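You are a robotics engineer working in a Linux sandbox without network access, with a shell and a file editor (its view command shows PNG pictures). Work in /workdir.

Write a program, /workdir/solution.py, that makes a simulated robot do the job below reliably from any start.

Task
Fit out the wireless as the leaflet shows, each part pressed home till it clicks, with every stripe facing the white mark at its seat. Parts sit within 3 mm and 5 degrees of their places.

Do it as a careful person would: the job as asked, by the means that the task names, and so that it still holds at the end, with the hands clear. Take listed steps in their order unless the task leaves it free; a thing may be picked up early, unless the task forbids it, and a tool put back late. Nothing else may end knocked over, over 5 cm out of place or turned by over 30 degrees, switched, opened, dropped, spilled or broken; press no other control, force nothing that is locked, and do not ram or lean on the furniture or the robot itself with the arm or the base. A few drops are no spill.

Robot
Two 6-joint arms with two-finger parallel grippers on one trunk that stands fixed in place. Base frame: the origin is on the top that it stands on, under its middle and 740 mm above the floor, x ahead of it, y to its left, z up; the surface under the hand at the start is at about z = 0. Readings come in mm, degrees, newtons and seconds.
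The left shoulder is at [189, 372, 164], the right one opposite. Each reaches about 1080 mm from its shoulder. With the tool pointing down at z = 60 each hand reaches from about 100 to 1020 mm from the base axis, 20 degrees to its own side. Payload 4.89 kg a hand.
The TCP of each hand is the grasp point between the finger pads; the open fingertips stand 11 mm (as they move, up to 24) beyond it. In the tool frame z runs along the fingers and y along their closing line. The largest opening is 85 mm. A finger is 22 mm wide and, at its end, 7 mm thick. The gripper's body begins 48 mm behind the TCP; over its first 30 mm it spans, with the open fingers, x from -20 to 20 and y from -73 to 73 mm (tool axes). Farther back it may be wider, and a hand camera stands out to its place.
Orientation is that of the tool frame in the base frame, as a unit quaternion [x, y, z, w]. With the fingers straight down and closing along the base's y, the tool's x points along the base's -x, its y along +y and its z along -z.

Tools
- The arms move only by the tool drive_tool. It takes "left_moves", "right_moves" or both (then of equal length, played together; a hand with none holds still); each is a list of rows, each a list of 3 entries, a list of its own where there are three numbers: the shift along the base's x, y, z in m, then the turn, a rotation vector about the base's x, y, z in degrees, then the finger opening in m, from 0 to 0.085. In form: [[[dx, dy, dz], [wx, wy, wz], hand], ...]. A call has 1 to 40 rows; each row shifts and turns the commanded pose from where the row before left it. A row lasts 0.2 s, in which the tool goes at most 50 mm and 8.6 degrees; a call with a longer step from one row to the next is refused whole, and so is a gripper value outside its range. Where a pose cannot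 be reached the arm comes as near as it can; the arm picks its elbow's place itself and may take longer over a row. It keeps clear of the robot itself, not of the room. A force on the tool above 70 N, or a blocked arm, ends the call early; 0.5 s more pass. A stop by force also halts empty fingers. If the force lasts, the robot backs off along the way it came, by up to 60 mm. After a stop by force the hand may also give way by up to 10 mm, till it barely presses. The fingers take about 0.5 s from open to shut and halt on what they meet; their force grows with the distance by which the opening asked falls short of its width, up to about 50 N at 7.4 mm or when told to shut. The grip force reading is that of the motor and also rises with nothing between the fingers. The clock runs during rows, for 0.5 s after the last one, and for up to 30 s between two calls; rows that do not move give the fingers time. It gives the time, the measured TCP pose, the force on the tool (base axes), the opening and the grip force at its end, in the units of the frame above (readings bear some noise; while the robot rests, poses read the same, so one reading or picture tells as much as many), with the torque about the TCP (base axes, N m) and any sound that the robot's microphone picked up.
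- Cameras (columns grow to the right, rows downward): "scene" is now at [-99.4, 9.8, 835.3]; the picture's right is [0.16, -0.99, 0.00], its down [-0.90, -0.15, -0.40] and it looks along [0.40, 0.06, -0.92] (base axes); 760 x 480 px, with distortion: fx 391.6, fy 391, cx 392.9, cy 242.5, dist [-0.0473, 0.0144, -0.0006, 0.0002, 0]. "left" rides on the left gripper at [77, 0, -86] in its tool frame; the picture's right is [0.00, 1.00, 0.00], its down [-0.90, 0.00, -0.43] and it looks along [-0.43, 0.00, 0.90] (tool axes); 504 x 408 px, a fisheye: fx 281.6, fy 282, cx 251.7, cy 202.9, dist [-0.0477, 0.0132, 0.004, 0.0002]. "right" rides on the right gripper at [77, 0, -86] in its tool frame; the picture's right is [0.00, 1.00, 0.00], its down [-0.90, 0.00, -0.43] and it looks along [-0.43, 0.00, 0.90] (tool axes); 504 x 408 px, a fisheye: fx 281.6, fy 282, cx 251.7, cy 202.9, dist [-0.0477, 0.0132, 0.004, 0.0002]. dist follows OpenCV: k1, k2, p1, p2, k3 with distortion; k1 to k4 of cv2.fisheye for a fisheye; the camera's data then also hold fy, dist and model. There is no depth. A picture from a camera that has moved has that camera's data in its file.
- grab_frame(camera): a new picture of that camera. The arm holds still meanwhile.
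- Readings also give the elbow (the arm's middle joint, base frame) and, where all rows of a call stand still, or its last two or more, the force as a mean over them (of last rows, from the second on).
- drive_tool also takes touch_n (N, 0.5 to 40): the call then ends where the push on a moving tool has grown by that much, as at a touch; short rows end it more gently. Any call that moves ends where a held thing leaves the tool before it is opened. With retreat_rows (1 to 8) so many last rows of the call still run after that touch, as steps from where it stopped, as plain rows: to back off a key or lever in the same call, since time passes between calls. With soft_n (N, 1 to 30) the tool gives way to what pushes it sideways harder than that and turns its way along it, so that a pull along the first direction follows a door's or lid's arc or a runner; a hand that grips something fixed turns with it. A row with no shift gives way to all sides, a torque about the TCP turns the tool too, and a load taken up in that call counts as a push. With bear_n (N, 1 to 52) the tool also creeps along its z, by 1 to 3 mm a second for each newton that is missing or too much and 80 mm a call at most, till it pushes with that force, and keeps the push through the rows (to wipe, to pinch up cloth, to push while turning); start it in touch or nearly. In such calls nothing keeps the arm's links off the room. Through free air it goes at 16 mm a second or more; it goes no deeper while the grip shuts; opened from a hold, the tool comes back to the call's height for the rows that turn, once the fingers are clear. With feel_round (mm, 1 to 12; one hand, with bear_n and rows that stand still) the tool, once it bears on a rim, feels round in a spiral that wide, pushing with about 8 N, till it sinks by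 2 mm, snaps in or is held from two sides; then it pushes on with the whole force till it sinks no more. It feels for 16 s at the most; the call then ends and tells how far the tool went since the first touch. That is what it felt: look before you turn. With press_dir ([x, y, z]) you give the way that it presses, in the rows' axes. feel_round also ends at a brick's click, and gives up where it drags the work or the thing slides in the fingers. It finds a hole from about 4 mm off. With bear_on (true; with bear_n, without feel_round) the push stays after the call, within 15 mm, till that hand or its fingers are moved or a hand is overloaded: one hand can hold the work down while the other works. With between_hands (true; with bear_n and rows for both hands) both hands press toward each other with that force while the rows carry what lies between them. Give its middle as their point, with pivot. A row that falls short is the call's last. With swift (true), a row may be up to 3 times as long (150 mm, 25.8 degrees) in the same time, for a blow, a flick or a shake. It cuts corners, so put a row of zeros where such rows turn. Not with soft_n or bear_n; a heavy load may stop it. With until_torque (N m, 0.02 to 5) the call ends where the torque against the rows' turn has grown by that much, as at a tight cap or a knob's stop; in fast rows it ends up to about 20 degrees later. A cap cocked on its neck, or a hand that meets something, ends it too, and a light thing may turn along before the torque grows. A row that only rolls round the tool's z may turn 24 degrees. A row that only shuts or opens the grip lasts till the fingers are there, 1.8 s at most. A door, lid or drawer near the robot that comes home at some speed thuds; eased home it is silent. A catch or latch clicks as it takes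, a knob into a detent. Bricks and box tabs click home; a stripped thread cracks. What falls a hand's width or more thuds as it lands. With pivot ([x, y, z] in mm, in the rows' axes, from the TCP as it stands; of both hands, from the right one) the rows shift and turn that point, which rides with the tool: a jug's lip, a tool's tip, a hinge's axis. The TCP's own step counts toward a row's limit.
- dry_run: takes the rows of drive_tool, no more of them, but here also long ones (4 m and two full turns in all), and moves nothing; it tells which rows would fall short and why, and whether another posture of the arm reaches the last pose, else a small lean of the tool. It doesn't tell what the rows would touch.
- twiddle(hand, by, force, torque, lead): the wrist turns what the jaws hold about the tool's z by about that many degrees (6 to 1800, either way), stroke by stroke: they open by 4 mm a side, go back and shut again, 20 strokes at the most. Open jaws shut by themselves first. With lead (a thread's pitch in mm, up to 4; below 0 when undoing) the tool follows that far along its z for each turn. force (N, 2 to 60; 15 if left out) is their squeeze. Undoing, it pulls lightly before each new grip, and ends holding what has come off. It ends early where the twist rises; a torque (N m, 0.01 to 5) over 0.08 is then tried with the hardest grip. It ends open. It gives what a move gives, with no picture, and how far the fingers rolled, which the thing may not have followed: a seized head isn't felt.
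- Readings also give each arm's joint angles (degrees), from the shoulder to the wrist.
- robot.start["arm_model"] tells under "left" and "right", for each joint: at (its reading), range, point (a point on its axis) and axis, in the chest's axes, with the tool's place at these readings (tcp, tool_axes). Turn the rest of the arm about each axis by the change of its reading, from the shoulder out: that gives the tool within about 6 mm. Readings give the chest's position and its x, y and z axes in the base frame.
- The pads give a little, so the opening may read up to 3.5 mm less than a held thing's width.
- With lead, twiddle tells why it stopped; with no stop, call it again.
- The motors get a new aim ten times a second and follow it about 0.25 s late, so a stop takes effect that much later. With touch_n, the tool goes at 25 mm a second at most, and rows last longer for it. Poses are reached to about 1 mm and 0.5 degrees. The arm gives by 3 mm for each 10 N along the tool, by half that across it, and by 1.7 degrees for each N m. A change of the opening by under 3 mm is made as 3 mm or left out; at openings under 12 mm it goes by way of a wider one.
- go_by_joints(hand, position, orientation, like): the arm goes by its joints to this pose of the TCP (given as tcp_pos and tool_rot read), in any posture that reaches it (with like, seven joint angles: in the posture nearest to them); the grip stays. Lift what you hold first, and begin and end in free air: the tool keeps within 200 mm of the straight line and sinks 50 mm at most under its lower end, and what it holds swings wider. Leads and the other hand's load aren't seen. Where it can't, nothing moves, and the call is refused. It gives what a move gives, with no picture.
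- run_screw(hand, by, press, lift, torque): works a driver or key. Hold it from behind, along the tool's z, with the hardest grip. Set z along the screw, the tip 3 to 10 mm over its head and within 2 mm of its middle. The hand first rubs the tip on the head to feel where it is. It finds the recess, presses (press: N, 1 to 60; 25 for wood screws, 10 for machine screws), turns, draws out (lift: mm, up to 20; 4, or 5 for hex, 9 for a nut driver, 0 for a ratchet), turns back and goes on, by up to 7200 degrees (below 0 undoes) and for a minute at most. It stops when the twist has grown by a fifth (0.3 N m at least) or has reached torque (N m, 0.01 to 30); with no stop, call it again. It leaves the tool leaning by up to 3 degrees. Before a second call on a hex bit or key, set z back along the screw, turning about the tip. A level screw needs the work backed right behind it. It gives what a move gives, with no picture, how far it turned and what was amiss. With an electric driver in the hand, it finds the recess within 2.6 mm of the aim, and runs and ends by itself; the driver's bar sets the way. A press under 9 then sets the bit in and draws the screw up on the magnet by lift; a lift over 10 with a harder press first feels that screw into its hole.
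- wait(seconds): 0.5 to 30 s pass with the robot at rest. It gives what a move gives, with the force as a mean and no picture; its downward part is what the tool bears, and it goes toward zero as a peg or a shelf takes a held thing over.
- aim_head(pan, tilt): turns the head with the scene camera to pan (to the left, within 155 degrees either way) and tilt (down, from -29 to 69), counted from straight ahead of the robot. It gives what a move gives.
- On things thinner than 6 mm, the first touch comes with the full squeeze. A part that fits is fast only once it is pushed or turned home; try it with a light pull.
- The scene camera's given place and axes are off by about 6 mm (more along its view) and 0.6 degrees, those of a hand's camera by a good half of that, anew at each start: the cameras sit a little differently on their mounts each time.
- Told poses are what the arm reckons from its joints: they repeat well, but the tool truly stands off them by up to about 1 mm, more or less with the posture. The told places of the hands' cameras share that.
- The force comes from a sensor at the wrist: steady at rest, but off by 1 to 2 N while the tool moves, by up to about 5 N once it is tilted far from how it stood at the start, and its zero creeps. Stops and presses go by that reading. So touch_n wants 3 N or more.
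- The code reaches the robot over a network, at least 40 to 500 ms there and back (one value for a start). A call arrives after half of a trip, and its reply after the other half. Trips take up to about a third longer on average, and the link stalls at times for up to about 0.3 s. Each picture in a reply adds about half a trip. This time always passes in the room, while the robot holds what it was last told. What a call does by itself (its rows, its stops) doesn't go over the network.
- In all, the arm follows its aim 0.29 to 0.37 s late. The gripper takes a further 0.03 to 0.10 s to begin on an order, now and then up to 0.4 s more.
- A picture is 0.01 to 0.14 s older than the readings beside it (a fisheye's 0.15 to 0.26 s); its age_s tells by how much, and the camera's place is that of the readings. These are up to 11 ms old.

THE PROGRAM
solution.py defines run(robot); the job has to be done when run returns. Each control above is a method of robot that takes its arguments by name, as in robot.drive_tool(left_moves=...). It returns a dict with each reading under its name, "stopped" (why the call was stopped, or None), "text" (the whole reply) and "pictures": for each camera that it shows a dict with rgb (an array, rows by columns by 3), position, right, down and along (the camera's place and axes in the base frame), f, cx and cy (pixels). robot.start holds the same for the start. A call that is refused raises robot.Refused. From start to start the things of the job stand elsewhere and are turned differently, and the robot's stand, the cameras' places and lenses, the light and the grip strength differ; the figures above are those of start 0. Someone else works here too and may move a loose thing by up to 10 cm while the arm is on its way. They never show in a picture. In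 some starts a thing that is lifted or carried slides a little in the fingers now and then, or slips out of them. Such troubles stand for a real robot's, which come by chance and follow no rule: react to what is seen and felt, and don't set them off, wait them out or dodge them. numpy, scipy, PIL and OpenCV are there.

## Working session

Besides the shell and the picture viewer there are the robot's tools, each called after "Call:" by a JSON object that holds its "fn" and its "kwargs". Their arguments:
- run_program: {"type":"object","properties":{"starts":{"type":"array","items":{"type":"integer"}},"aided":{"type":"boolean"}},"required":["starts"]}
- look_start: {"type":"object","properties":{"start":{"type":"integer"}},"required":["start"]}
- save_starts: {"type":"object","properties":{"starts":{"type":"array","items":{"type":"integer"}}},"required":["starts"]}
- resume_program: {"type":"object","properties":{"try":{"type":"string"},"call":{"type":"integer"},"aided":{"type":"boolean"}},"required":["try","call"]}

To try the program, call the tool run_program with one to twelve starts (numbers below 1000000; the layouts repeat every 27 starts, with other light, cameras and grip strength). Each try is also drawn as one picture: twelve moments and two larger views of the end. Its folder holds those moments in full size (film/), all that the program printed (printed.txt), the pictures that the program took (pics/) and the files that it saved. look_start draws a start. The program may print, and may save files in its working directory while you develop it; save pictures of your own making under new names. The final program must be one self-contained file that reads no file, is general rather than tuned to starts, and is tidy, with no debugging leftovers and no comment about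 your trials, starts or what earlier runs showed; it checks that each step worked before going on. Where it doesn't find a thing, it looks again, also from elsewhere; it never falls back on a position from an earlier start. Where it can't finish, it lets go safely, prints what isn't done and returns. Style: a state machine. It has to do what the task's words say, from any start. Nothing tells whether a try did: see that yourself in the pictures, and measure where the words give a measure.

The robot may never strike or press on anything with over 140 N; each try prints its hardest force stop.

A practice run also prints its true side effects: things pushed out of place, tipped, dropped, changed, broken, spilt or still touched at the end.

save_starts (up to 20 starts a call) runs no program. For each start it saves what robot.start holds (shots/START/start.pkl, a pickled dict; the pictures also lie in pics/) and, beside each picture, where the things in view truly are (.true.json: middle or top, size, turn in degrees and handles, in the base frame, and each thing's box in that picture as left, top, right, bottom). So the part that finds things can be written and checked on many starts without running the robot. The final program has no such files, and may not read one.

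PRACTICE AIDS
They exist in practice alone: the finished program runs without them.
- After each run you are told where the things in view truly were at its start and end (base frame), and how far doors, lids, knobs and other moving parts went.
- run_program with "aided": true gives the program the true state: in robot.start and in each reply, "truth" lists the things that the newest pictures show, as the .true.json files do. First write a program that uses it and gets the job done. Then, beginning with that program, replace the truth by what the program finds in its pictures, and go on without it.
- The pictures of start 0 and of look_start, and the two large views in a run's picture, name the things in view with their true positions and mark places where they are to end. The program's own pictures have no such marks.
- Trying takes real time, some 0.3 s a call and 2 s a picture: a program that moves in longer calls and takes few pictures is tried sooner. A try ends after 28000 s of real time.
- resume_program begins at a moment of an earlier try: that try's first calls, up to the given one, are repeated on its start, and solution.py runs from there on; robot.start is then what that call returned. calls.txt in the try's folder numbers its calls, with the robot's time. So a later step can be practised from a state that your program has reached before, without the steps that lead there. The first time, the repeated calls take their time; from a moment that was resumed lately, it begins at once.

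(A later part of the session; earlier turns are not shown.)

View /workdir/v/m0.png

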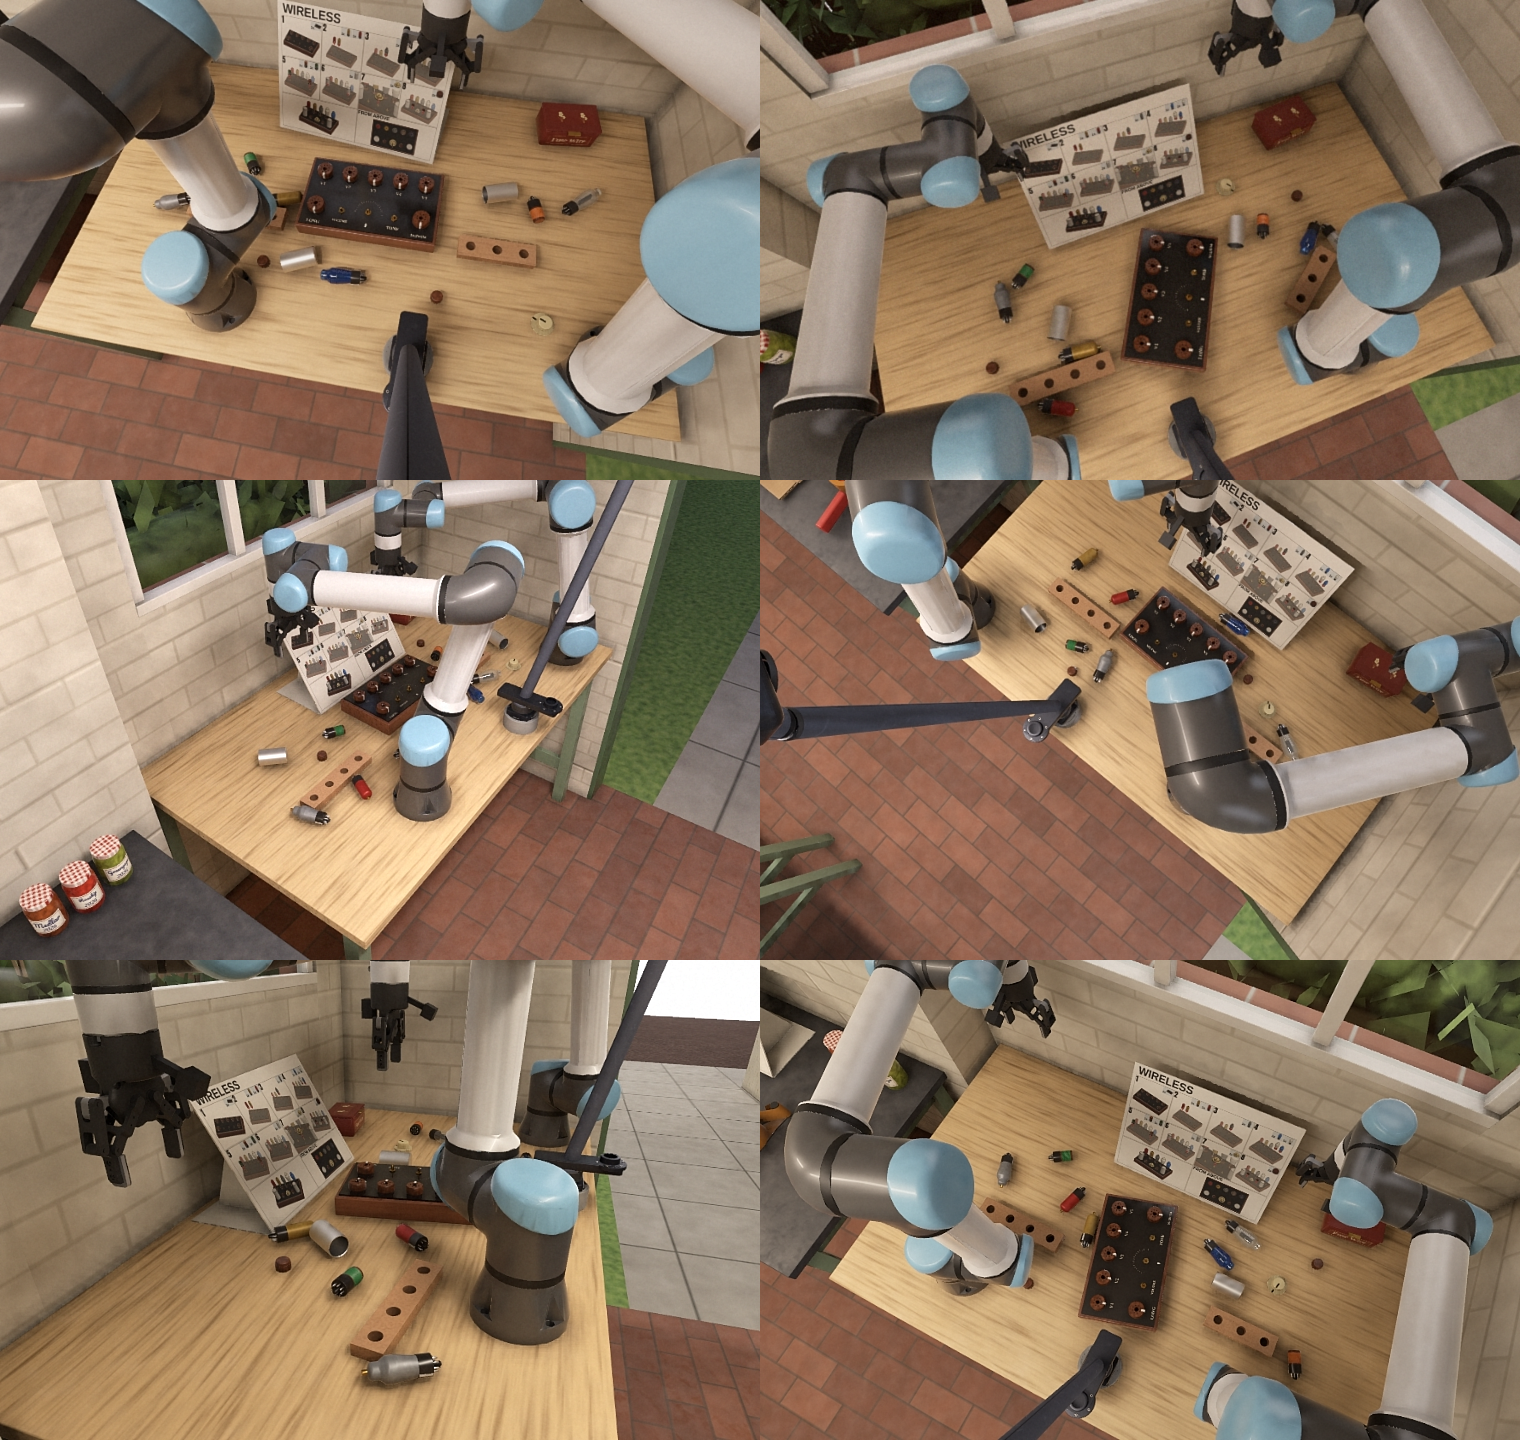

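View /workdir/v/m6.png

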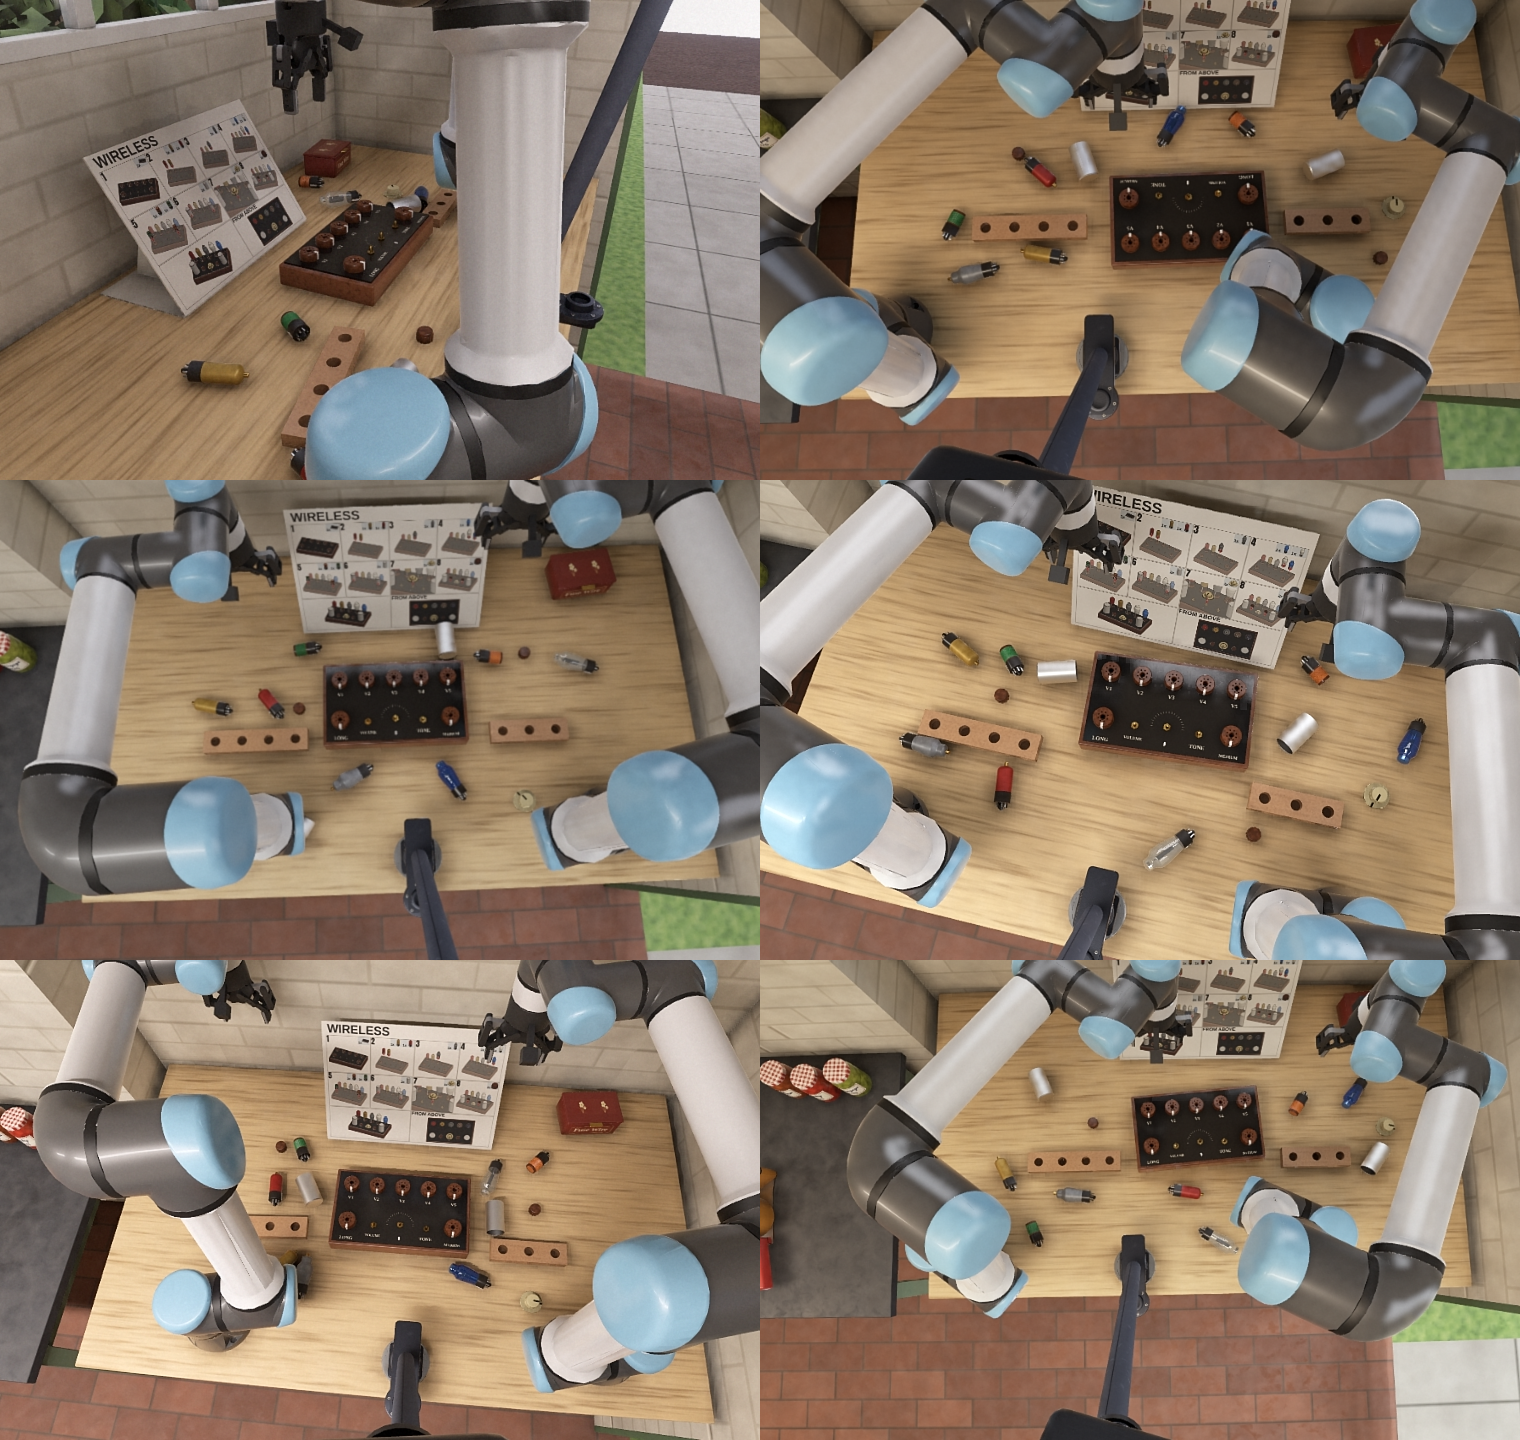

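```bash
cd /workdir; python3 - <<'E'
import json,pickle
for s in range(27):
    T={}
    for c in ['scene','left','right']:
        for t in json.load(open(f'shots/{s}/pics/000_{c}.true.json'))['things']:
            T[(t['name'],tuple(t['centre']))]=t
    st=pickle.load(open(f'shots/{s}/start.pkl','rb'))
    print('==',s,st['left_tcp_pos'],st['right_tcp_pos'],st.get('head pan, tilt'),st['pictures']['scene']['position'],st['arm_model']['left']['point'][0],st['arm_model']['right']['point'][0], st['chest position'][2])
    print('  ','; '.join(f"{t['name'].replace('wireless ','').replace(' valve','').replace('screening ','').replace('fluted ','').replace('tuning ','')} {int(t['centre'][0])},{int(t['centre'][1])}"+(f" y{int(t['yaw'])}" if ('wireless' in t['name'] or 'rack' in t['name']) else '')+(f" T{t['tilt']}" if ('valve' in t['name'] or 'coil' in t['name'] or 'can' in t['name']) and 'rack' not in t['name'] and t['tilt']<80 or ('knob' in t['name'] or 'dial' in t['name']) and t['tilt']>2 else '') for t in T.values() if 'stall' not in t['name']))
E
```

```text
== 0 [332.9, 769.8, 304.5] [474.1, 24.1, 291.6] [9.2, 66.3] [-99.4   9.8 835.3] [60.0, 420.0, 0.0] [60.0, -420.0, 0.0] 164.1
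   case 336,135 y-90; red 195,508; gold 320,346; grey 267,610; clear 426,-360; blue 149,164; green coil 401,453; can 171,269; orange coil 391,-251; can 417,-163; knob 157,353; knob 139,-44; dial 118,-276; leaflet 606,204 y-97; short rack 266,-165 y-90
== 1 [575.1, 204.3, 281.4] [623.1, -327.6, 357.6] None [  64.    69.8 1090.4] [60.0, 420.0, 0.0] [60.0, -420.0, 0.0] 164.0
   case 297,-67 y-28; red 152,254; gold 253,173; grey 425,308; clear 292,-509; blue 324,-448; green coil 469,252; can 330,196; orange coil 390,-350; can 399,-280; knob 286,371; knob 443,-473; dial 532,-309; leaflet 622,-36 y-88; coffer lid 645,-525; spares coffer 646,-525
== 2 [468.0, 420.2, 315.5] [475.1, -0.3, 283.8] None [-549.9 1358.2 1172.6] [60.0, 420.0, 0.0] [60.0, -420.0, 0.0] 163.9
   case 361,107 y-93; red 204,486; gold 182,300; grey 246,637; clear 192,-124; blue 179,-34; green coil 408,362; can 468,540; orange coil 391,-149; can 268,-343; knob 372,451; knob 479,-185; dial 158,-256; leaflet 590,98 y-92; long rack 275,501 y-90; short rack 266,-165 y-90
== 3 [473.1, -43.8, 302.6] [507.3, -606.5, 329.9] None [  31.2 -297.2 1132.2] [60.0, 420.0, 0.0] [60.0, -420.0, 0.0] 164.1
   case 352,-151 y-92; red 365,79; gold 383,245; grey 169,-7; clear 322,-546; blue 499,-221; green coil 166,87; can 149,240; orange coil 137,-277; can 187,-629; knob 101,55; knob 398,-351; dial 365,-448; leaflet 625,-165 y-90; coffer lid 646,-625; spares coffer 646,-625
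== 4 [499.8, 633.2, 278.3] [384.4, 55.5, 294.4] None [  52.5 1084.2  501.9] [60.0, 420.0, 0.0] [60.0, -420.0, 0.0] 163.9
   case 308,97 y9; red 271,273; gold 491,320; grey 193,604; clear 335,-294; blue 96,-171; green coil 334,447; can 413,334; orange coil 428,-350; can 407,-73; knob 462,420; knob 417,-133; dial 429,-214; leaflet 626,116 y-91; long rack 232,472 y-98; short rack 143,-139 y-94
== 5 [569.4, 453.5, 336.4] [513.0, -282.0, 272.2] None [  31.8 -104.5 1150. ] [60.0, 420.0, 0.0] [60.0, -420.0, 0.0] 163.9
   case 253,50 y15; red 335,261; gold 281,183; grey 329,468; clear 441,-178; blue 367,-142; green coil 431,354; can 142,531; orange coil 198,-411; can 301,-194; knob 93,255; knob 456,-381; dial 363,-307; coffer lid 595,-425; spares coffer 596,-425; leaflet 582,9 y-90
== 6 [383.6, -60.1, 342.3] [304.8, -758.5, 367.0] None [-66.4 733.1 556.6] [60.0, 420.0, 0.0] [60.0, -420.0, 0.0] 164.0
   case 344,-186 y-91; red 170,336; gold 390,234; grey 162,262; clear 500,-406; blue 323,-486; green coil 336,92; can 141,167; orange coil 619,-480; can 340,-410; knob 143,22; knob 174,-341; dial 409,-519; leaflet 629,-85 y-90; long rack 234,183 y-80
== 7 [384.5, -56.2, 344.6] [392.0, -472.8, 270.2] None [ -38.9  -89.  1198.9] [60.0, 420.0, 0.0] [60.0, -420.0, 0.0] 164.1
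   case 273,-178 y91; red 385,130; gold 208,119; grey 173,261; clear 536,-577; blue 482,-149; green coil 273,311; can 403,38; orange coil 482,-304; can 387,-466; knob 431,179; knob 186,-572; dial 295,-614; short rack 266,-465 y-90; coffer lid 646,-625; leaflet 625,-165 y-90
== 8 [516.1, 307.6, 276.1] [531.2, -180.5, 353.3] None [  -1.9   49.7 1164.3] [60.0, 420.0, 0.0] [60.0, -420.0, 0.0] 164.0
   case 336,35 y-90; red 352,317; gold 350,453; grey 174,135; clear 424,-392; blue 159,-84; green coil 484,233; can 60,253; orange coil 448,-187; can 488,-91; knob 340,254; knob 456,-276; dial 110,-243; leaflet 625,35 y-90; long rack 266,350 y-90; coffer lid 645,-425
== 9 [541.6, 145.5, 261.3] [499.1, -255.2, 280.2] None [  55.4  -83.5 1180.4] [60.0, 420.0, 0.0] [60.0, -420.0, 0.0] 164.1
   case 391,-46 y-86; red 181,228; gold 427,390; grey 222,398; clear 136,-102; blue 438,-515; green coil 424,280; can 421,186; orange coil 542,-306; can 402,-295; knob 353,284; knob 196,-249; dial 320,-466; leaflet 626,-21 y-91; coffer lid 645,-475; short rack 266,-315 y-90
== 10 [670.3, 403.1, 280.9] [537.8, -160.1, 359.0] None [ -75.6    6.9 1090.5] [60.0, 420.0, 0.0] [60.0, -420.0, 0.0] 163.8
   case 336,35 y-90; red 378,346; gold 188,300; grey 168,244; clear 450,-178; blue 198,-132; green coil 488,298; can 377,262; orange coil 506,-298; can 343,-186; knob 499,355; knob 376,-285; dial 153,-272; leaflet 630,30 y-90; coffer lid 645,-425; spares coffer 646,-425
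== 11 [470.7, -59.2, 262.1] [440.2, -452.7, 263.8] None [  22.4  -46.5 1202.8] [60.0, 420.0, 0.0] [60.0, -420.0, 0.0] 164.0
   case 342,-163 y-86; red 183,-130; gold 239,325; grey 179,149; clear 59,-208; blue 434,-577; green coil 82,249; can 468,236; orange coil 410,-431; can 257,-616; knob 368,103; knob 104,-304; dial 346,-658; leaflet 633,-178 y-90; short rack 266,-465 y-90; coffer lid 646,-625
== 12 [516.5, 219.5, 268.9] [635.6, -228.8, 298.6] [-0.4, 63.8] [-9.530e+01 -5.000e-01  8.379e+02] [60.0, 420.0, 0.0] [60.0, -420.0, 0.0] 164.2
   case 320,20 y-88; red 176,42; gold 185,331; grey 170,107; clear 453,-254; blue 356,-400; green coil 318,536; can 360,259; orange coil 478,13; can 362,-315; knob 452,396; knob 127,-171; dial 534,-430; leaflet 625,35 y-90; coffer lid 645,-425; spares coffer 646,-425
== 13 [517.4, 217.3, 355.0] [651.6, -299.5, 260.4] None [ 13.7 417.8 985.8] [60.0, 420.0, 0.0] [60.0, -420.0, 0.0] 164.0
   case 336,-65 y-90; red 392,320; gold 165,34; grey 454,266; clear 495,-494; blue 248,-519; green coil 342,199; can 407,148; orange coil 347,-546; can 150,-122; knob 474,57; knob 445,-300; dial 380,-307; coffer lid 645,-525; leaflet 630,-48 y-91; spares coffer 646,-525
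== 14 [245.4, 916.4, 310.7] [474.3, 18.6, 317.3] [6.0, 60.6] [-91.5   7.2 841.8] [60.0, 420.0, 0.0] [60.0, -420.0, 0.0] 164.0
   case 336,135 y-90; red 186,504; gold 184,346; grey 183,282; clear 315,-350; blue 467,-9; green coil 272,602; can 356,496; orange coil 359,-232; can 396,-132; knob 419,583; knob 496,-213; dial 150,-273; leaflet 625,135 y-90
== 15 [560.7, -16.2, 343.3] [443.3, -424.6, 305.0] None [ -39.7 -104.9 1196.6] [60.0, 420.0, 0.0] [60.0, -420.0, 0.0] 164.1
   case 336,-165 y-90; red 337,258; gold 342,134; grey 117,287; clear 307,-620; blue 167,-518; green coil 116,197; can 444,126; orange coil 158,-220; can 510,-432; knob 449,40; knob 428,-398; dial 508,-529; leaflet 614,-160 y-95; short rack 265,-463 y-97; coffer lid 646,-625
== 16 [474.5, 15.5, 267.0] [343.7, -741.8, 288.7] None [ -20.2 -167.3 1232.9] [60.0, 420.0, 0.0] [60.0, -420.0, 0.0] 163.9
   case 286,-115 y-90; red 277,369; gold 149,60; grey 11,194; clear 452,-514; blue 256,-585; green coil 437,-36; can 50,266; orange coil 331,-445; can 405,-339; knob 393,223; knob 348,-630; dial 58,-177; leaflet 575,-115 y-90; coffer lid 595,-575; spares coffer 596,-575
== 17 [553.6, 91.2, 304.5] [461.3, -318.8, 339.9] None [  12.     8.7 1152.1] [60.0, 420.0, 0.0] [60.0, -420.0, 0.0] 164.0
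   case 336,-65 y-90; red 130,17; gold 491,96; grey 442,281; clear 467,-489; blue 498,-56; green coil 141,-48; can 133,156; orange coil 505,-368; can 377,-295; knob 397,181; knob 214,-486; dial 106,-246; leaflet 625,-65 y-90; short rack 266,-365 y-90; coffer lid 645,-525
== 18 [541.0, 148.9, 264.9] [488.7, -274.6, 347.2] None [  19.2 -131.5 1185.1] [60.0, 420.0, 0.0] [60.0, -420.0, 0.0] 163.9
   case 261,-31 y9; red 444,117; gold 414,367; grey 463,226; clear 338,-197; blue 477,-472; green coil 115,151; can 376,229; orange coil 136,-238; can 456,-243; knob 454,291; knob 409,-369; dial 548,-304; leaflet 618,38 y-94; coffer lid 645,-475; long rack 266,300 y-90
== 19 [673.0, 303.4, 265.7] [514.0, -298.3, 329.2] None [  64.9 -185.9 1152. ] [60.0, 420.0, 0.0] [60.0, -420.0, 0.0] 164.0
   case 336,-65 y-90; red 469,29; gold 174,-95; grey 188,167; clear 285,-499; blue 473,-158; green coil 465,195; can 359,164; orange coil 160,-253; can 474,-54; knob 407,356; knob 102,-96; dial 446,-274; leaflet 629,-58 y-91; coffer lid 645,-525; spares coffer 646,-525
== 20 [473.6, -38.8, 284.7] [480.1, -568.2, 331.4] None [  26.8 -253.4 1139.6] [60.0, 420.0, 0.0] [60.0, -420.0, 0.0] 164.0
   case 347,-155 y-87; red 160,272; gold 173,-35; grey 182,144; clear 382,-553; blue 324,-378; green coil 185,-226; can 205,321; orange coil 499,-458; can 419,-453; knob 176,65; knob 212,-622; dial 416,-375; leaflet 579,-128 y-86; coffer lid 646,-625; spares coffer 646,-625
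== 21 [544.5, 135.1, 314.9] [598.7, -350.6, 296.0] None [  34.  -153.3 1138.2] [60.0, 420.0, 0.0] [60.0, -420.0, 0.0] 164.0
   case 346,-28 y88; red 330,407; gold 441,238; grey 199,390; clear 371,-285; blue 190,-75; green coil 482,111; can 134,138; orange coil 125,-183; can 495,-282; knob 419,320; knob 490,-56; dial 401,-467; coffer lid 645,-475; leaflet 630,-8 y-90; spares coffer 646,-475
== 22 [500.0, 254.5, 335.3] [531.9, -179.6, 299.7] None [  74.   114.1 1147.4] [60.0, 420.0, 0.0] [60.0, -420.0, 0.0] 164.0
   case 316,80 y-175; red 486,280; gold 247,526; grey 344,273; clear 451,-179; blue 259,-397; green coil 428,310; can 81,156; orange coil 374,-225; can 308,-87; knob 355,357; knob 369,-306; dial 493,-293; leaflet 625,35 y-90; coffer lid 645,-425; spares coffer 646,-425
== 23 [606.7, 304.7, 266.6] [529.4, -185.3, 342.3] None [ 106.5  -39.6 1087.2] [60.0, 420.0, 0.0] [60.0, -420.0, 0.0] 164.1
   case 254,33 y-180; red 461,174; gold 217,397; grey 337,394; clear 138,-212; blue 240,-160; green coil 206,225; can 437,388; orange coil 481,-278; can 367,-222; knob 557,243; knob 471,-120; dial 451,-210; leaflet 625,-15 y-90; long rack 309,283 y-72; coffer lid 645,-475
== 24 [625.0, 155.3, 284.1] [588.4, -403.3, 289.0] None [  20.8 -214.  1117.1] [60.0, 420.0, 0.0] [60.0, -420.0, 0.0] 163.9
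   case 212,-59 y-89; red 262,345; gold 204,201; grey 235,275; clear 280,-513; blue 376,-535; green coil 463,-19; can 482,331; orange coil 442,-205; can 399,-302; knob 487,184; knob 359,-172; dial 433,-126; coffer lid 645,-525; leaflet 625,-65 y-90; spares coffer 646,-525
== 25 [643.4, 400.0, 305.7] [538.0, -161.0, 267.9] None [ -29.6 -212.7 1131.2] [60.0, 420.0, 0.0] [60.0, -420.0, 0.0] 164.2
   case 331,64 y-90; red 310,461; gold 187,48; grey 244,401; clear 464,-178; blue 404,-396; green coil 149,190; can 353,374; orange coil 479,11; knob 362,497; knob 566,-179; dial 364,-218; coffer lid 645,-375; leaflet 625,85 y-90; spares coffer 646,-375; short rack 266,-215 y-90
== 26 [475.0, -16.7, 264.6] [370.7, -509.2, 327.8] None [ -35.2   68.5 1103.9] [60.0, 420.0, 0.0] [60.0, -420.0, 0.0] 164.1
   case 344,-156 y-93; red 171,-110; gold 364,84; grey 86,204; clear 353,-379; blue 213,-348; green coil 346,222; can 461,217; orange coil 453,-471; can 227,-645; knob 450,93; knob 175,-254; dial 434,-566; leaflet 602,-113 y-95; short rack 259,-453 y-93; coffer lid 646,-625
```

Call:
{"fn": "look_start", "kwargs": {"start": 9}}

```text
time: 0.0
left_tcp_pos: [541.6, 145.5, 261.3]
left_tool_rot: [0.001, 1.0, 0.002, 0.001]
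left_wrist_force: [0.0, 0.0, 0.0]
left_torque: [0.0, 0.0, 0.0]
left_width: 85.3
left_grasp_force: 0.1
left_joint angles: [15.8, 7.4, 0.0, 94.7, 102.1, 90.2, 15.7]
left_elbow: [111.0, 398.0, 585.0]
right_tcp_pos: [499.1, -255.2, 280.2]
right_tool_rot: [0.0, 1.0, 0.0, 0.0]
right_wrist_force: [0.0, 0.0, 0.0]
right_torque: [0.0, 0.0, 0.0]
right_width: 85.3
right_grasp_force: 0.1
right_joint angles: [4.0, -5.0, 0.0, 104.5, 99.6, 90.0, 3.9]
right_elbow: [23.0, -415.9, 586.8]
chest position: [-0.0, -0.0, 164.1]
chest axes: [[1.0, 0.0, 0.0], [0.0, 1.0, 0.0], [0.0, 0.0, 1.0]]
pictures: runs/003_start9/pics/000_scene.png, runs/003_start9/pics/000_right.png, runs/003_start9/pics/000_left.png
```

```bash
cd /workdir; ls -R runs; python3 -c "
from PIL import Image
im=Image.open('runs/003_start9/pics/000_scene.png'); im.resize((1520,960),Image.LANCZOS).save('v/a.png')
W=Image.new('RGB',(1512,1632))
L=[(1,'left'),(1,'right'),(7,'left'),(9,'left'),(11,'left'),(11,'right'),(4,'right'),(3,'left'),(20,'left'),(26,'left'),(16,'left'),(2,'right')]
for i,(s,c) in enumerate(L): W.paste(Image.open(f'shots/{s}/pics/000_{c}.png').rotate(180),((i%3)*504,(i//3)*408))
W.save('v/b.png')
"
```

```text
runs:
003_start9

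runs/003_start9:
pics

runs/003_start9/pics:
000_left.json
000_left.png
000_right.json
000_right.png
000_scene.json
000_scene.png
```

View /workdir/v/a.png

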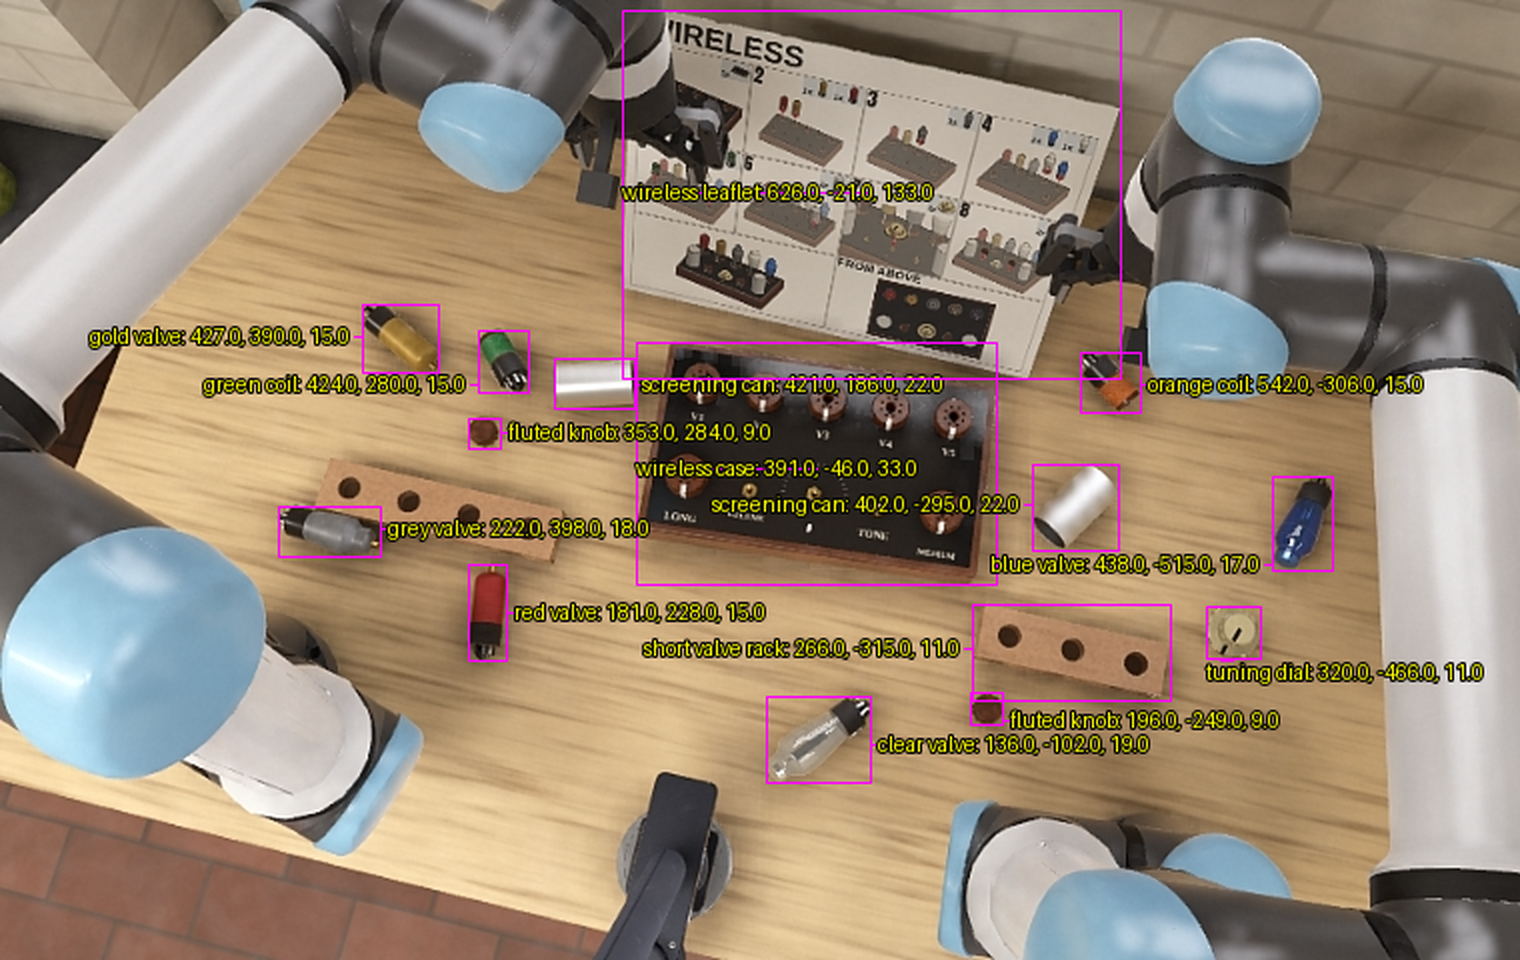

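View /workdir/v/b.png

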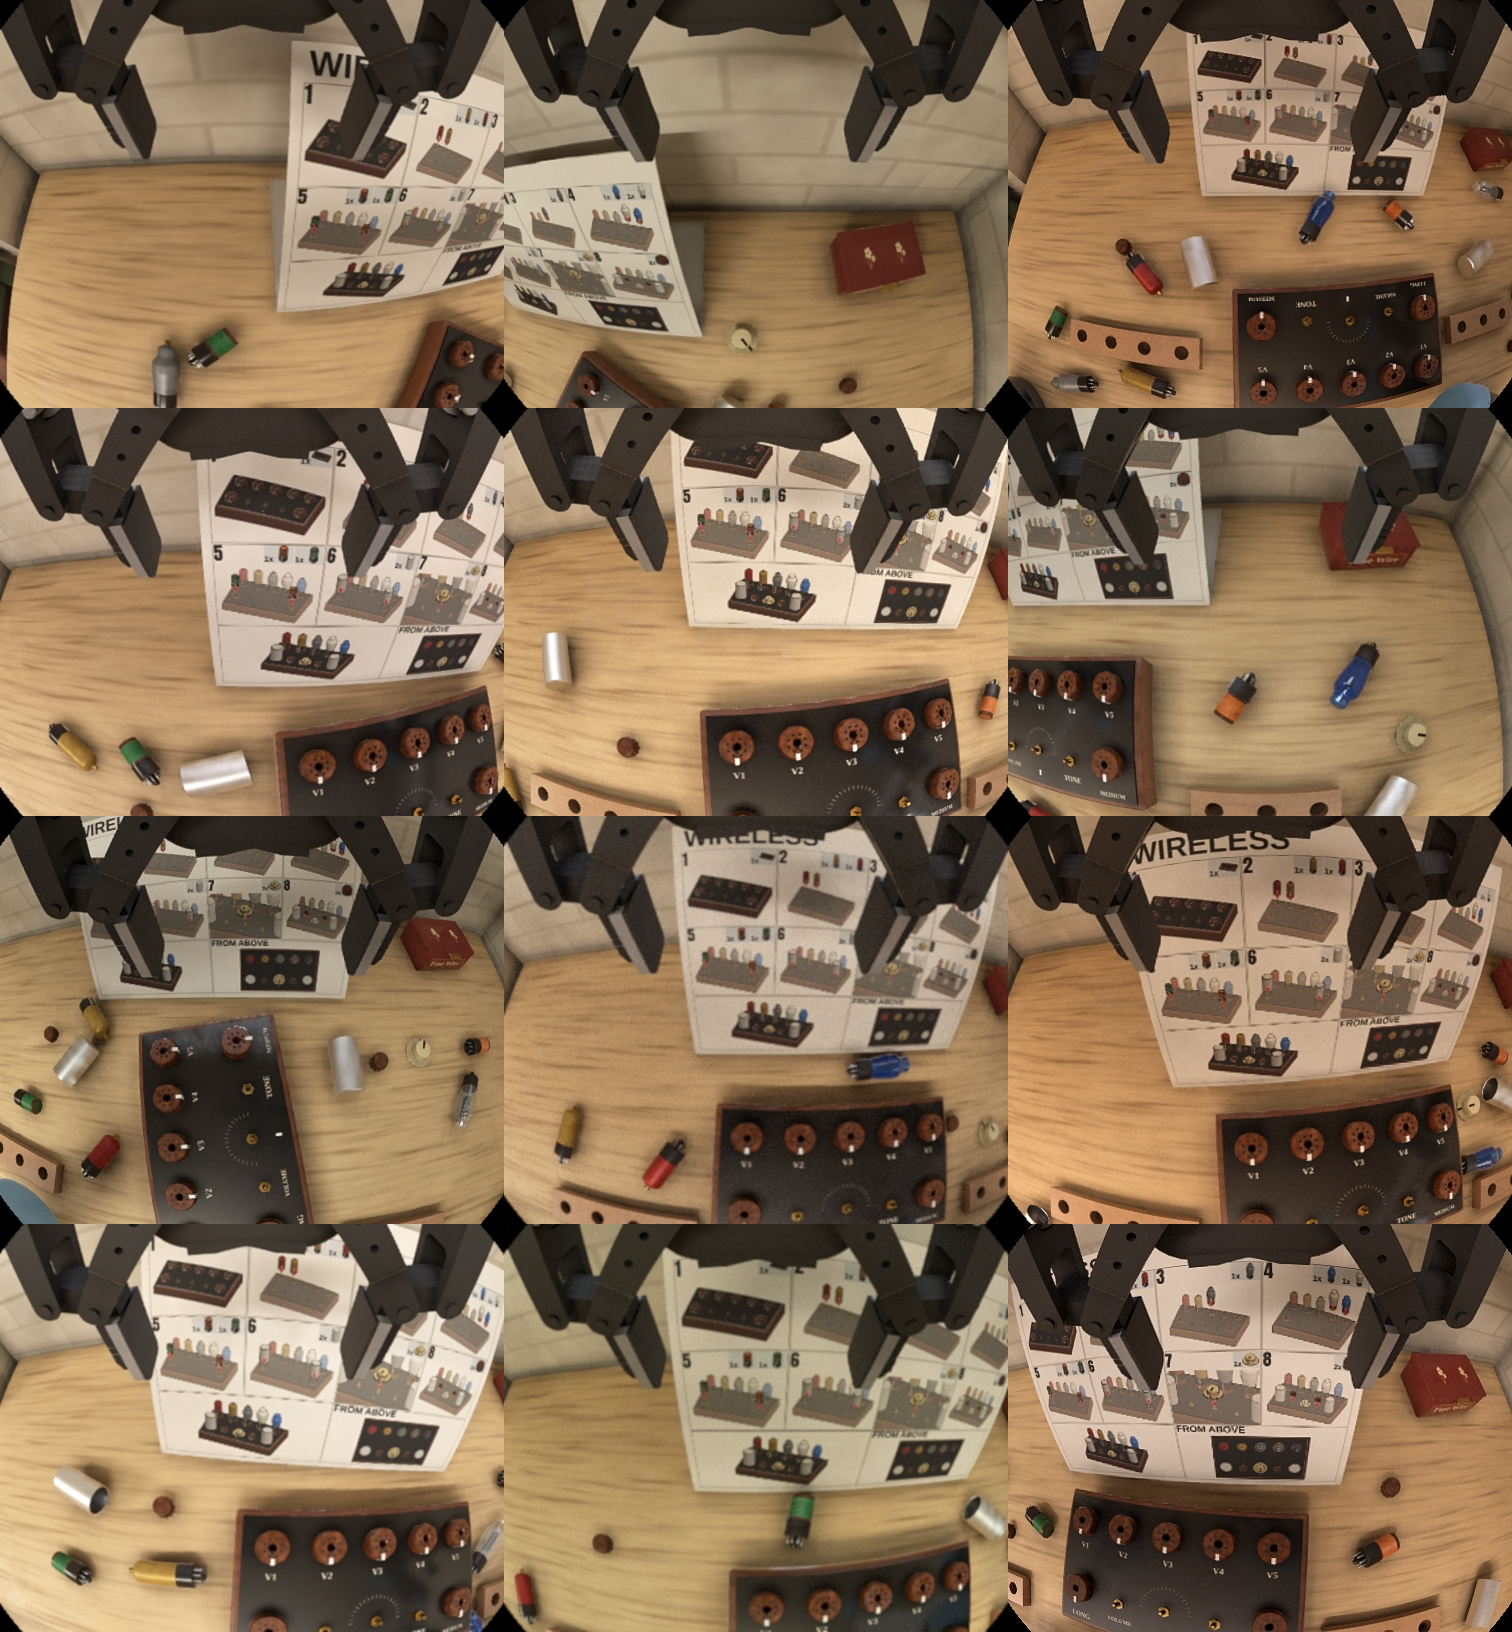

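```bash
cd /workdir; cat > solution.py <<'E'
import numpy as np, time, os, sys, pickle
from scipy.spatial.transform import Rotation as Rot
def run(robot):
    st={'r':robot.start}
    print(os.getcwd(), sys.version, [k for k in dir(robot) if not k.startswith('_')])
    def pose(h):
        r=st['r']; return np.array(r[h+'_tcp_pos'],float), Rot.from_quat(r[h+'_tool_rot'])
    def rows(h,p,R,w=0.085):
        p0,R0=pose(h); d=np.array(p)-p0; rv=(R*R0.inv()).as_rotvec(degrees=True)
        n=int(max(1,np.ceil(np.linalg.norm(d)/45),np.ceil(np.linalg.norm(rv)/8)))
        return [[list(d/n/1000),list(rv/n),w]]*n
    def go(h,p,R,w=0.085,show=False):
        t=time.time()
        r=robot.drive_tool(**{h+'_moves':rows(h,p,R,w)}); st['r']=r
        print('go',h,p,r[h+'_tcp_pos'],r['stopped'],r['time'],list(r['pictures']),round(time.time()-t,2))
        if show: print(r['text']); print(list(r))
    def pic(h):
        t=time.time(); r=robot.grab_frame(camera=h); print('pic',r.get('time'),round(time.time()-t,2)); return r
    D=Rot.from_quat([0,1,0,0])
    def ori(yaw,tilt=0): return Rot.from_euler('z',yaw,degrees=True)*Rot.from_euler('y',tilt,degrees=True)*D
    go('right',[400,-500,300],D,show=True)
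    print(pic('left')['text'])
    go('left',[480,-20,300],ori(0,-25)); pic('left')
    go('left',[520,80,260],ori(0,-35)); pic('left')
    go('left',[520,-120,260],ori(0,-35)); pic('left')
    go('left',[400,-46,200],D); pic('left')
    go('left',[440,-46,110],D); pic('left')
    go('left',[370,-46,100],ori(0,25)); pic('left')
    go('left',[370,70,100],ori(0,25)); pic('left')
    go('left',[427,390,100],ori(0,0)); pic('left')
    go('left',[424,280,70],ori(0,0)); pic('left')
    go('left',[421,186,100],ori(0,0)); pic('left')
    go('left',[353,284,50],ori(0,0)); pic('left')
    go('left',[300,350,100],ori(0,0)); pic('left')
    r=robot.dry_run(left_moves=rows('left',[222,398,20],D)); print(r['text']); print(r)
    r=robot.dry_run(left_moves=rows('left',[181,228,20],D)); print(r['text'])
    r=robot.dry_run(left_moves=rows('left',[160,420,20],D)); print(r['text'])
    r=robot.dry_run(left_moves=rows('left',[0,0,200],D)); print(r['text'])
    r=robot.dry_run(left_moves=rows('left',[400,-500,300],D)); print(r['text'])
    go('right',[438,-515,80],D); pic('right')
    go('right',[320,-466,60],D); pic('right')
    go('right',[402,-295,90],D); pic('right')
    go('right',[280,-315,90],D); pic('right')
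    go('right',[200,-150,150],D); 
    go('right',[150,-102,90],D); pic('right')
    go('right',[250,-200,250],D); 
    r=robot.wait(seconds=0.5); print(r['text'])
E
```

```text
(no output)
```

Call:
{"fn": "run_program", "kwargs": {"starts": [9], "aided": true}}

```text
start 9: the program ran to its end; ended at 34 s after 44 calls; force stops 0; side effects: none; picture: runs/004_start9/film.png
truly, at the start (base frame, mm): wireless case middle [391.0, -46.0, 33.0], turned -86.0 degrees; red valve middle [181.0, 228.0, 15.0], turned 94.0 degrees; gold valve middle [427.0, 390.0, 15.0], turned -33.0 degrees; grey valve middle [222.0, 398.0, 18.0], turned 156.0 degrees; clear valve middle [136.0, -102.0, 19.0], turned -105.0 degrees; blue valve middle [438.0, -515.0, 17.0], turned -87.0 degrees; green coil middle [424.0, 280.0, 15.0], turned 116.0 degrees; screening can middle [421.0, 186.0, 22.0], turned -73.0 degrees; orange coil middle [542.0, -306.0, 15.0], turned -55.0 degrees; screening can middle [402.0, -295.0, 22.0], turned 146.0 degrees; fluted knob middle [353.0, 284.0, 9.0], turned -64.0 degrees; fluted knob middle [196.0, -249.0, 9.0], turned 155.0 degrees; tuning dial middle [320.0, -466.0, 11.0], turned -110.0 degrees; wireless leaflet middle [626.0, -21.0, 133.0], turned -91.0 degrees; coffer lid middle [645.0, -475.0, 59.0], turned to -0.0 degrees (shut 0.0, open 100.0); short valve rack middle [266.0, -315.0, 11.0], turned -90.0 degrees
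truly, at the end (base frame, mm): wireless case middle [391.0, -46.0, 33.0], turned -86.0 degrees; red valve middle [181.0, 228.0, 15.0], turned 94.0 degrees; gold valve middle [427.0, 390.0, 15.0], turned -33.0 degrees; grey valve middle [222.0, 398.0, 18.0], turned 156.0 degrees; clear valve middle [136.0, -102.0, 19.0], turned -105.0 degrees; blue valve middle [438.0, -515.0, 17.0], turned -87.0 degrees; green coil middle [424.0, 280.0, 15.0], turned 116.0 degrees; screening can middle [421.0, 186.0, 22.0], turned -73.0 degrees; orange coil middle [542.0, -306.0, 15.0], turned -55.0 degrees; screening can middle [402.0, -295.0, 22.0], turned 146.0 degrees; fluted knob middle [353.0, 284.0, 9.0], turned -64.0 degrees; fluted knob middle [196.0, -249.0, 9.0], turned 155.0 degrees; tuning dial middle [320.0, -466.0, 11.0], turned -110.0 degrees; long valve rack middle [266.0, 300.0, 11.0], turned -90.0 degrees; short valve rack middle [266.0, -315.0, 11.0], turned -90.0 degrees; wireless leaflet middle [626.0, -21.0, 133.0], turned -91.0 degrees
truly, parts that move: coffer lid turns from 0 (shut) to 100 (open) degrees: -0 at the start, -0 to -0 on the way, -0 at the end
r lid', 'centre': [645.0, -475.0, 59.0], 'handles': [[594.0, -481.0, 59.0]], 'moves': 'turns', 'axis': [-0.11, 0.99, 0.0], 'pivot': [693.0, -470.0, 56.0], 'now': -0.0, 'shut_open': [0.0, 100.0]}, {'name': 'short valve rack', 'centre': [266.0, -315.0, 11.0], 'size': [175.0, 50.0, 22.0], 'yaw': -90.0, 'tilt': 0, 'foot_top_z': [0.0, 22.0]}], 'pictures': {}}
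left hand would fall short: row 2, 3, 4, 5 (row 2: the arm would meet the robot's body; short by 6.0 mm and 0.0 degrees; no clear posture reaches the last pose from here; it does with the tool turned by [0.0, 15.0, 0.0] degrees about the base axes)
left hand would fall short: row 1, 2, 3, 4 (row 1: the arm would meet the robot's body; short by 7.0 mm and 0.0 degrees; no clear posture reaches the last pose from here)
left hand would fall short: row 11 (row 11: the arm would meet the robot's body; short by 43.0 mm and 0.0 degrees; no clear posture reaches the last pose from here; it does with the tool turned by [-15.0, 0.0, 0.0] degrees about the base axes)
left hand would fall short: row 17, 18, 19, 20 (row 17: joint 3 at its end (1 is at the shoulder); short by 7.0 mm and 0.0 degrees; no clear posture reaches the last pose from here)
go right [438, -515, 80] [438.1, -515.2, 80.8] None 22.9 [] 1.39
pic None 0.85
go right [320, -466, 60] [319.9, -466.0, 59.1] None 24.4 [] 1.14
pic None 0.75
go right [402, -295, 90] [402.1, -294.9, 90.8] None 26.3 [] 1.45
pic None 1.12
go right [280, -315, 90] [280.0, -315.2, 89.2] None 27.7 [] 1.03
pic None 0.72
go right [200, -150, 150] [199.6, -150.1, 151.5] None 29.4 [] 1.3
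go right [150, -102, 90] [149.8, -102.7, 89.3] None 30.6 [] 0.91
pic None 0.93
go right [250, -200, 250] [249.7, -199.8, 249.2] None 32.5 [] 1.36
time: 33.5
left_tcp_pos: [300.7, 350.0, 100.5]
left_tool_rot: [-0.003, 1.0, 0.003, 0.001]
left_wrist_force: [-0.2, -0.1, 0.1]
left_mean force: [-0.33, 0.13, -0.03]
left_torque: [0.0, -0.04, -0.02]
left_width: 85.3
left_grasp_force: 0.0
left_joint angles: [-15.7, -34.4, 0.0, 150.5, 116.3, 90.3, -15.5]
left_elbow: [-169.0, 348.0, 514.9]
right_tcp_pos: [249.9, -199.6, 250.2]
right_tool_rot: [0.0, 1.0, -0.001, -0.002]
right_wrist_force: [0.2, -0.1, -0.2]
right_mean force: [0.3, -0.09, -0.26]
right_torque: [0.02, 0.03, -0.02]
right_width: 85.3
right_grasp_force: 0.0
right_joint angles: [21.7, -33.0, 0.0, 127.1, 93.7, 89.9, 21.7]
right_elbow: [-157.9, -499.1, 520.2]
chest position: [-0.0, -0.0, 164.1]
chest axes: [[1.0, 0.0, 0.0], [0.0, 1.0, 0.0], [0.0, 0.0, 1.0]]
```

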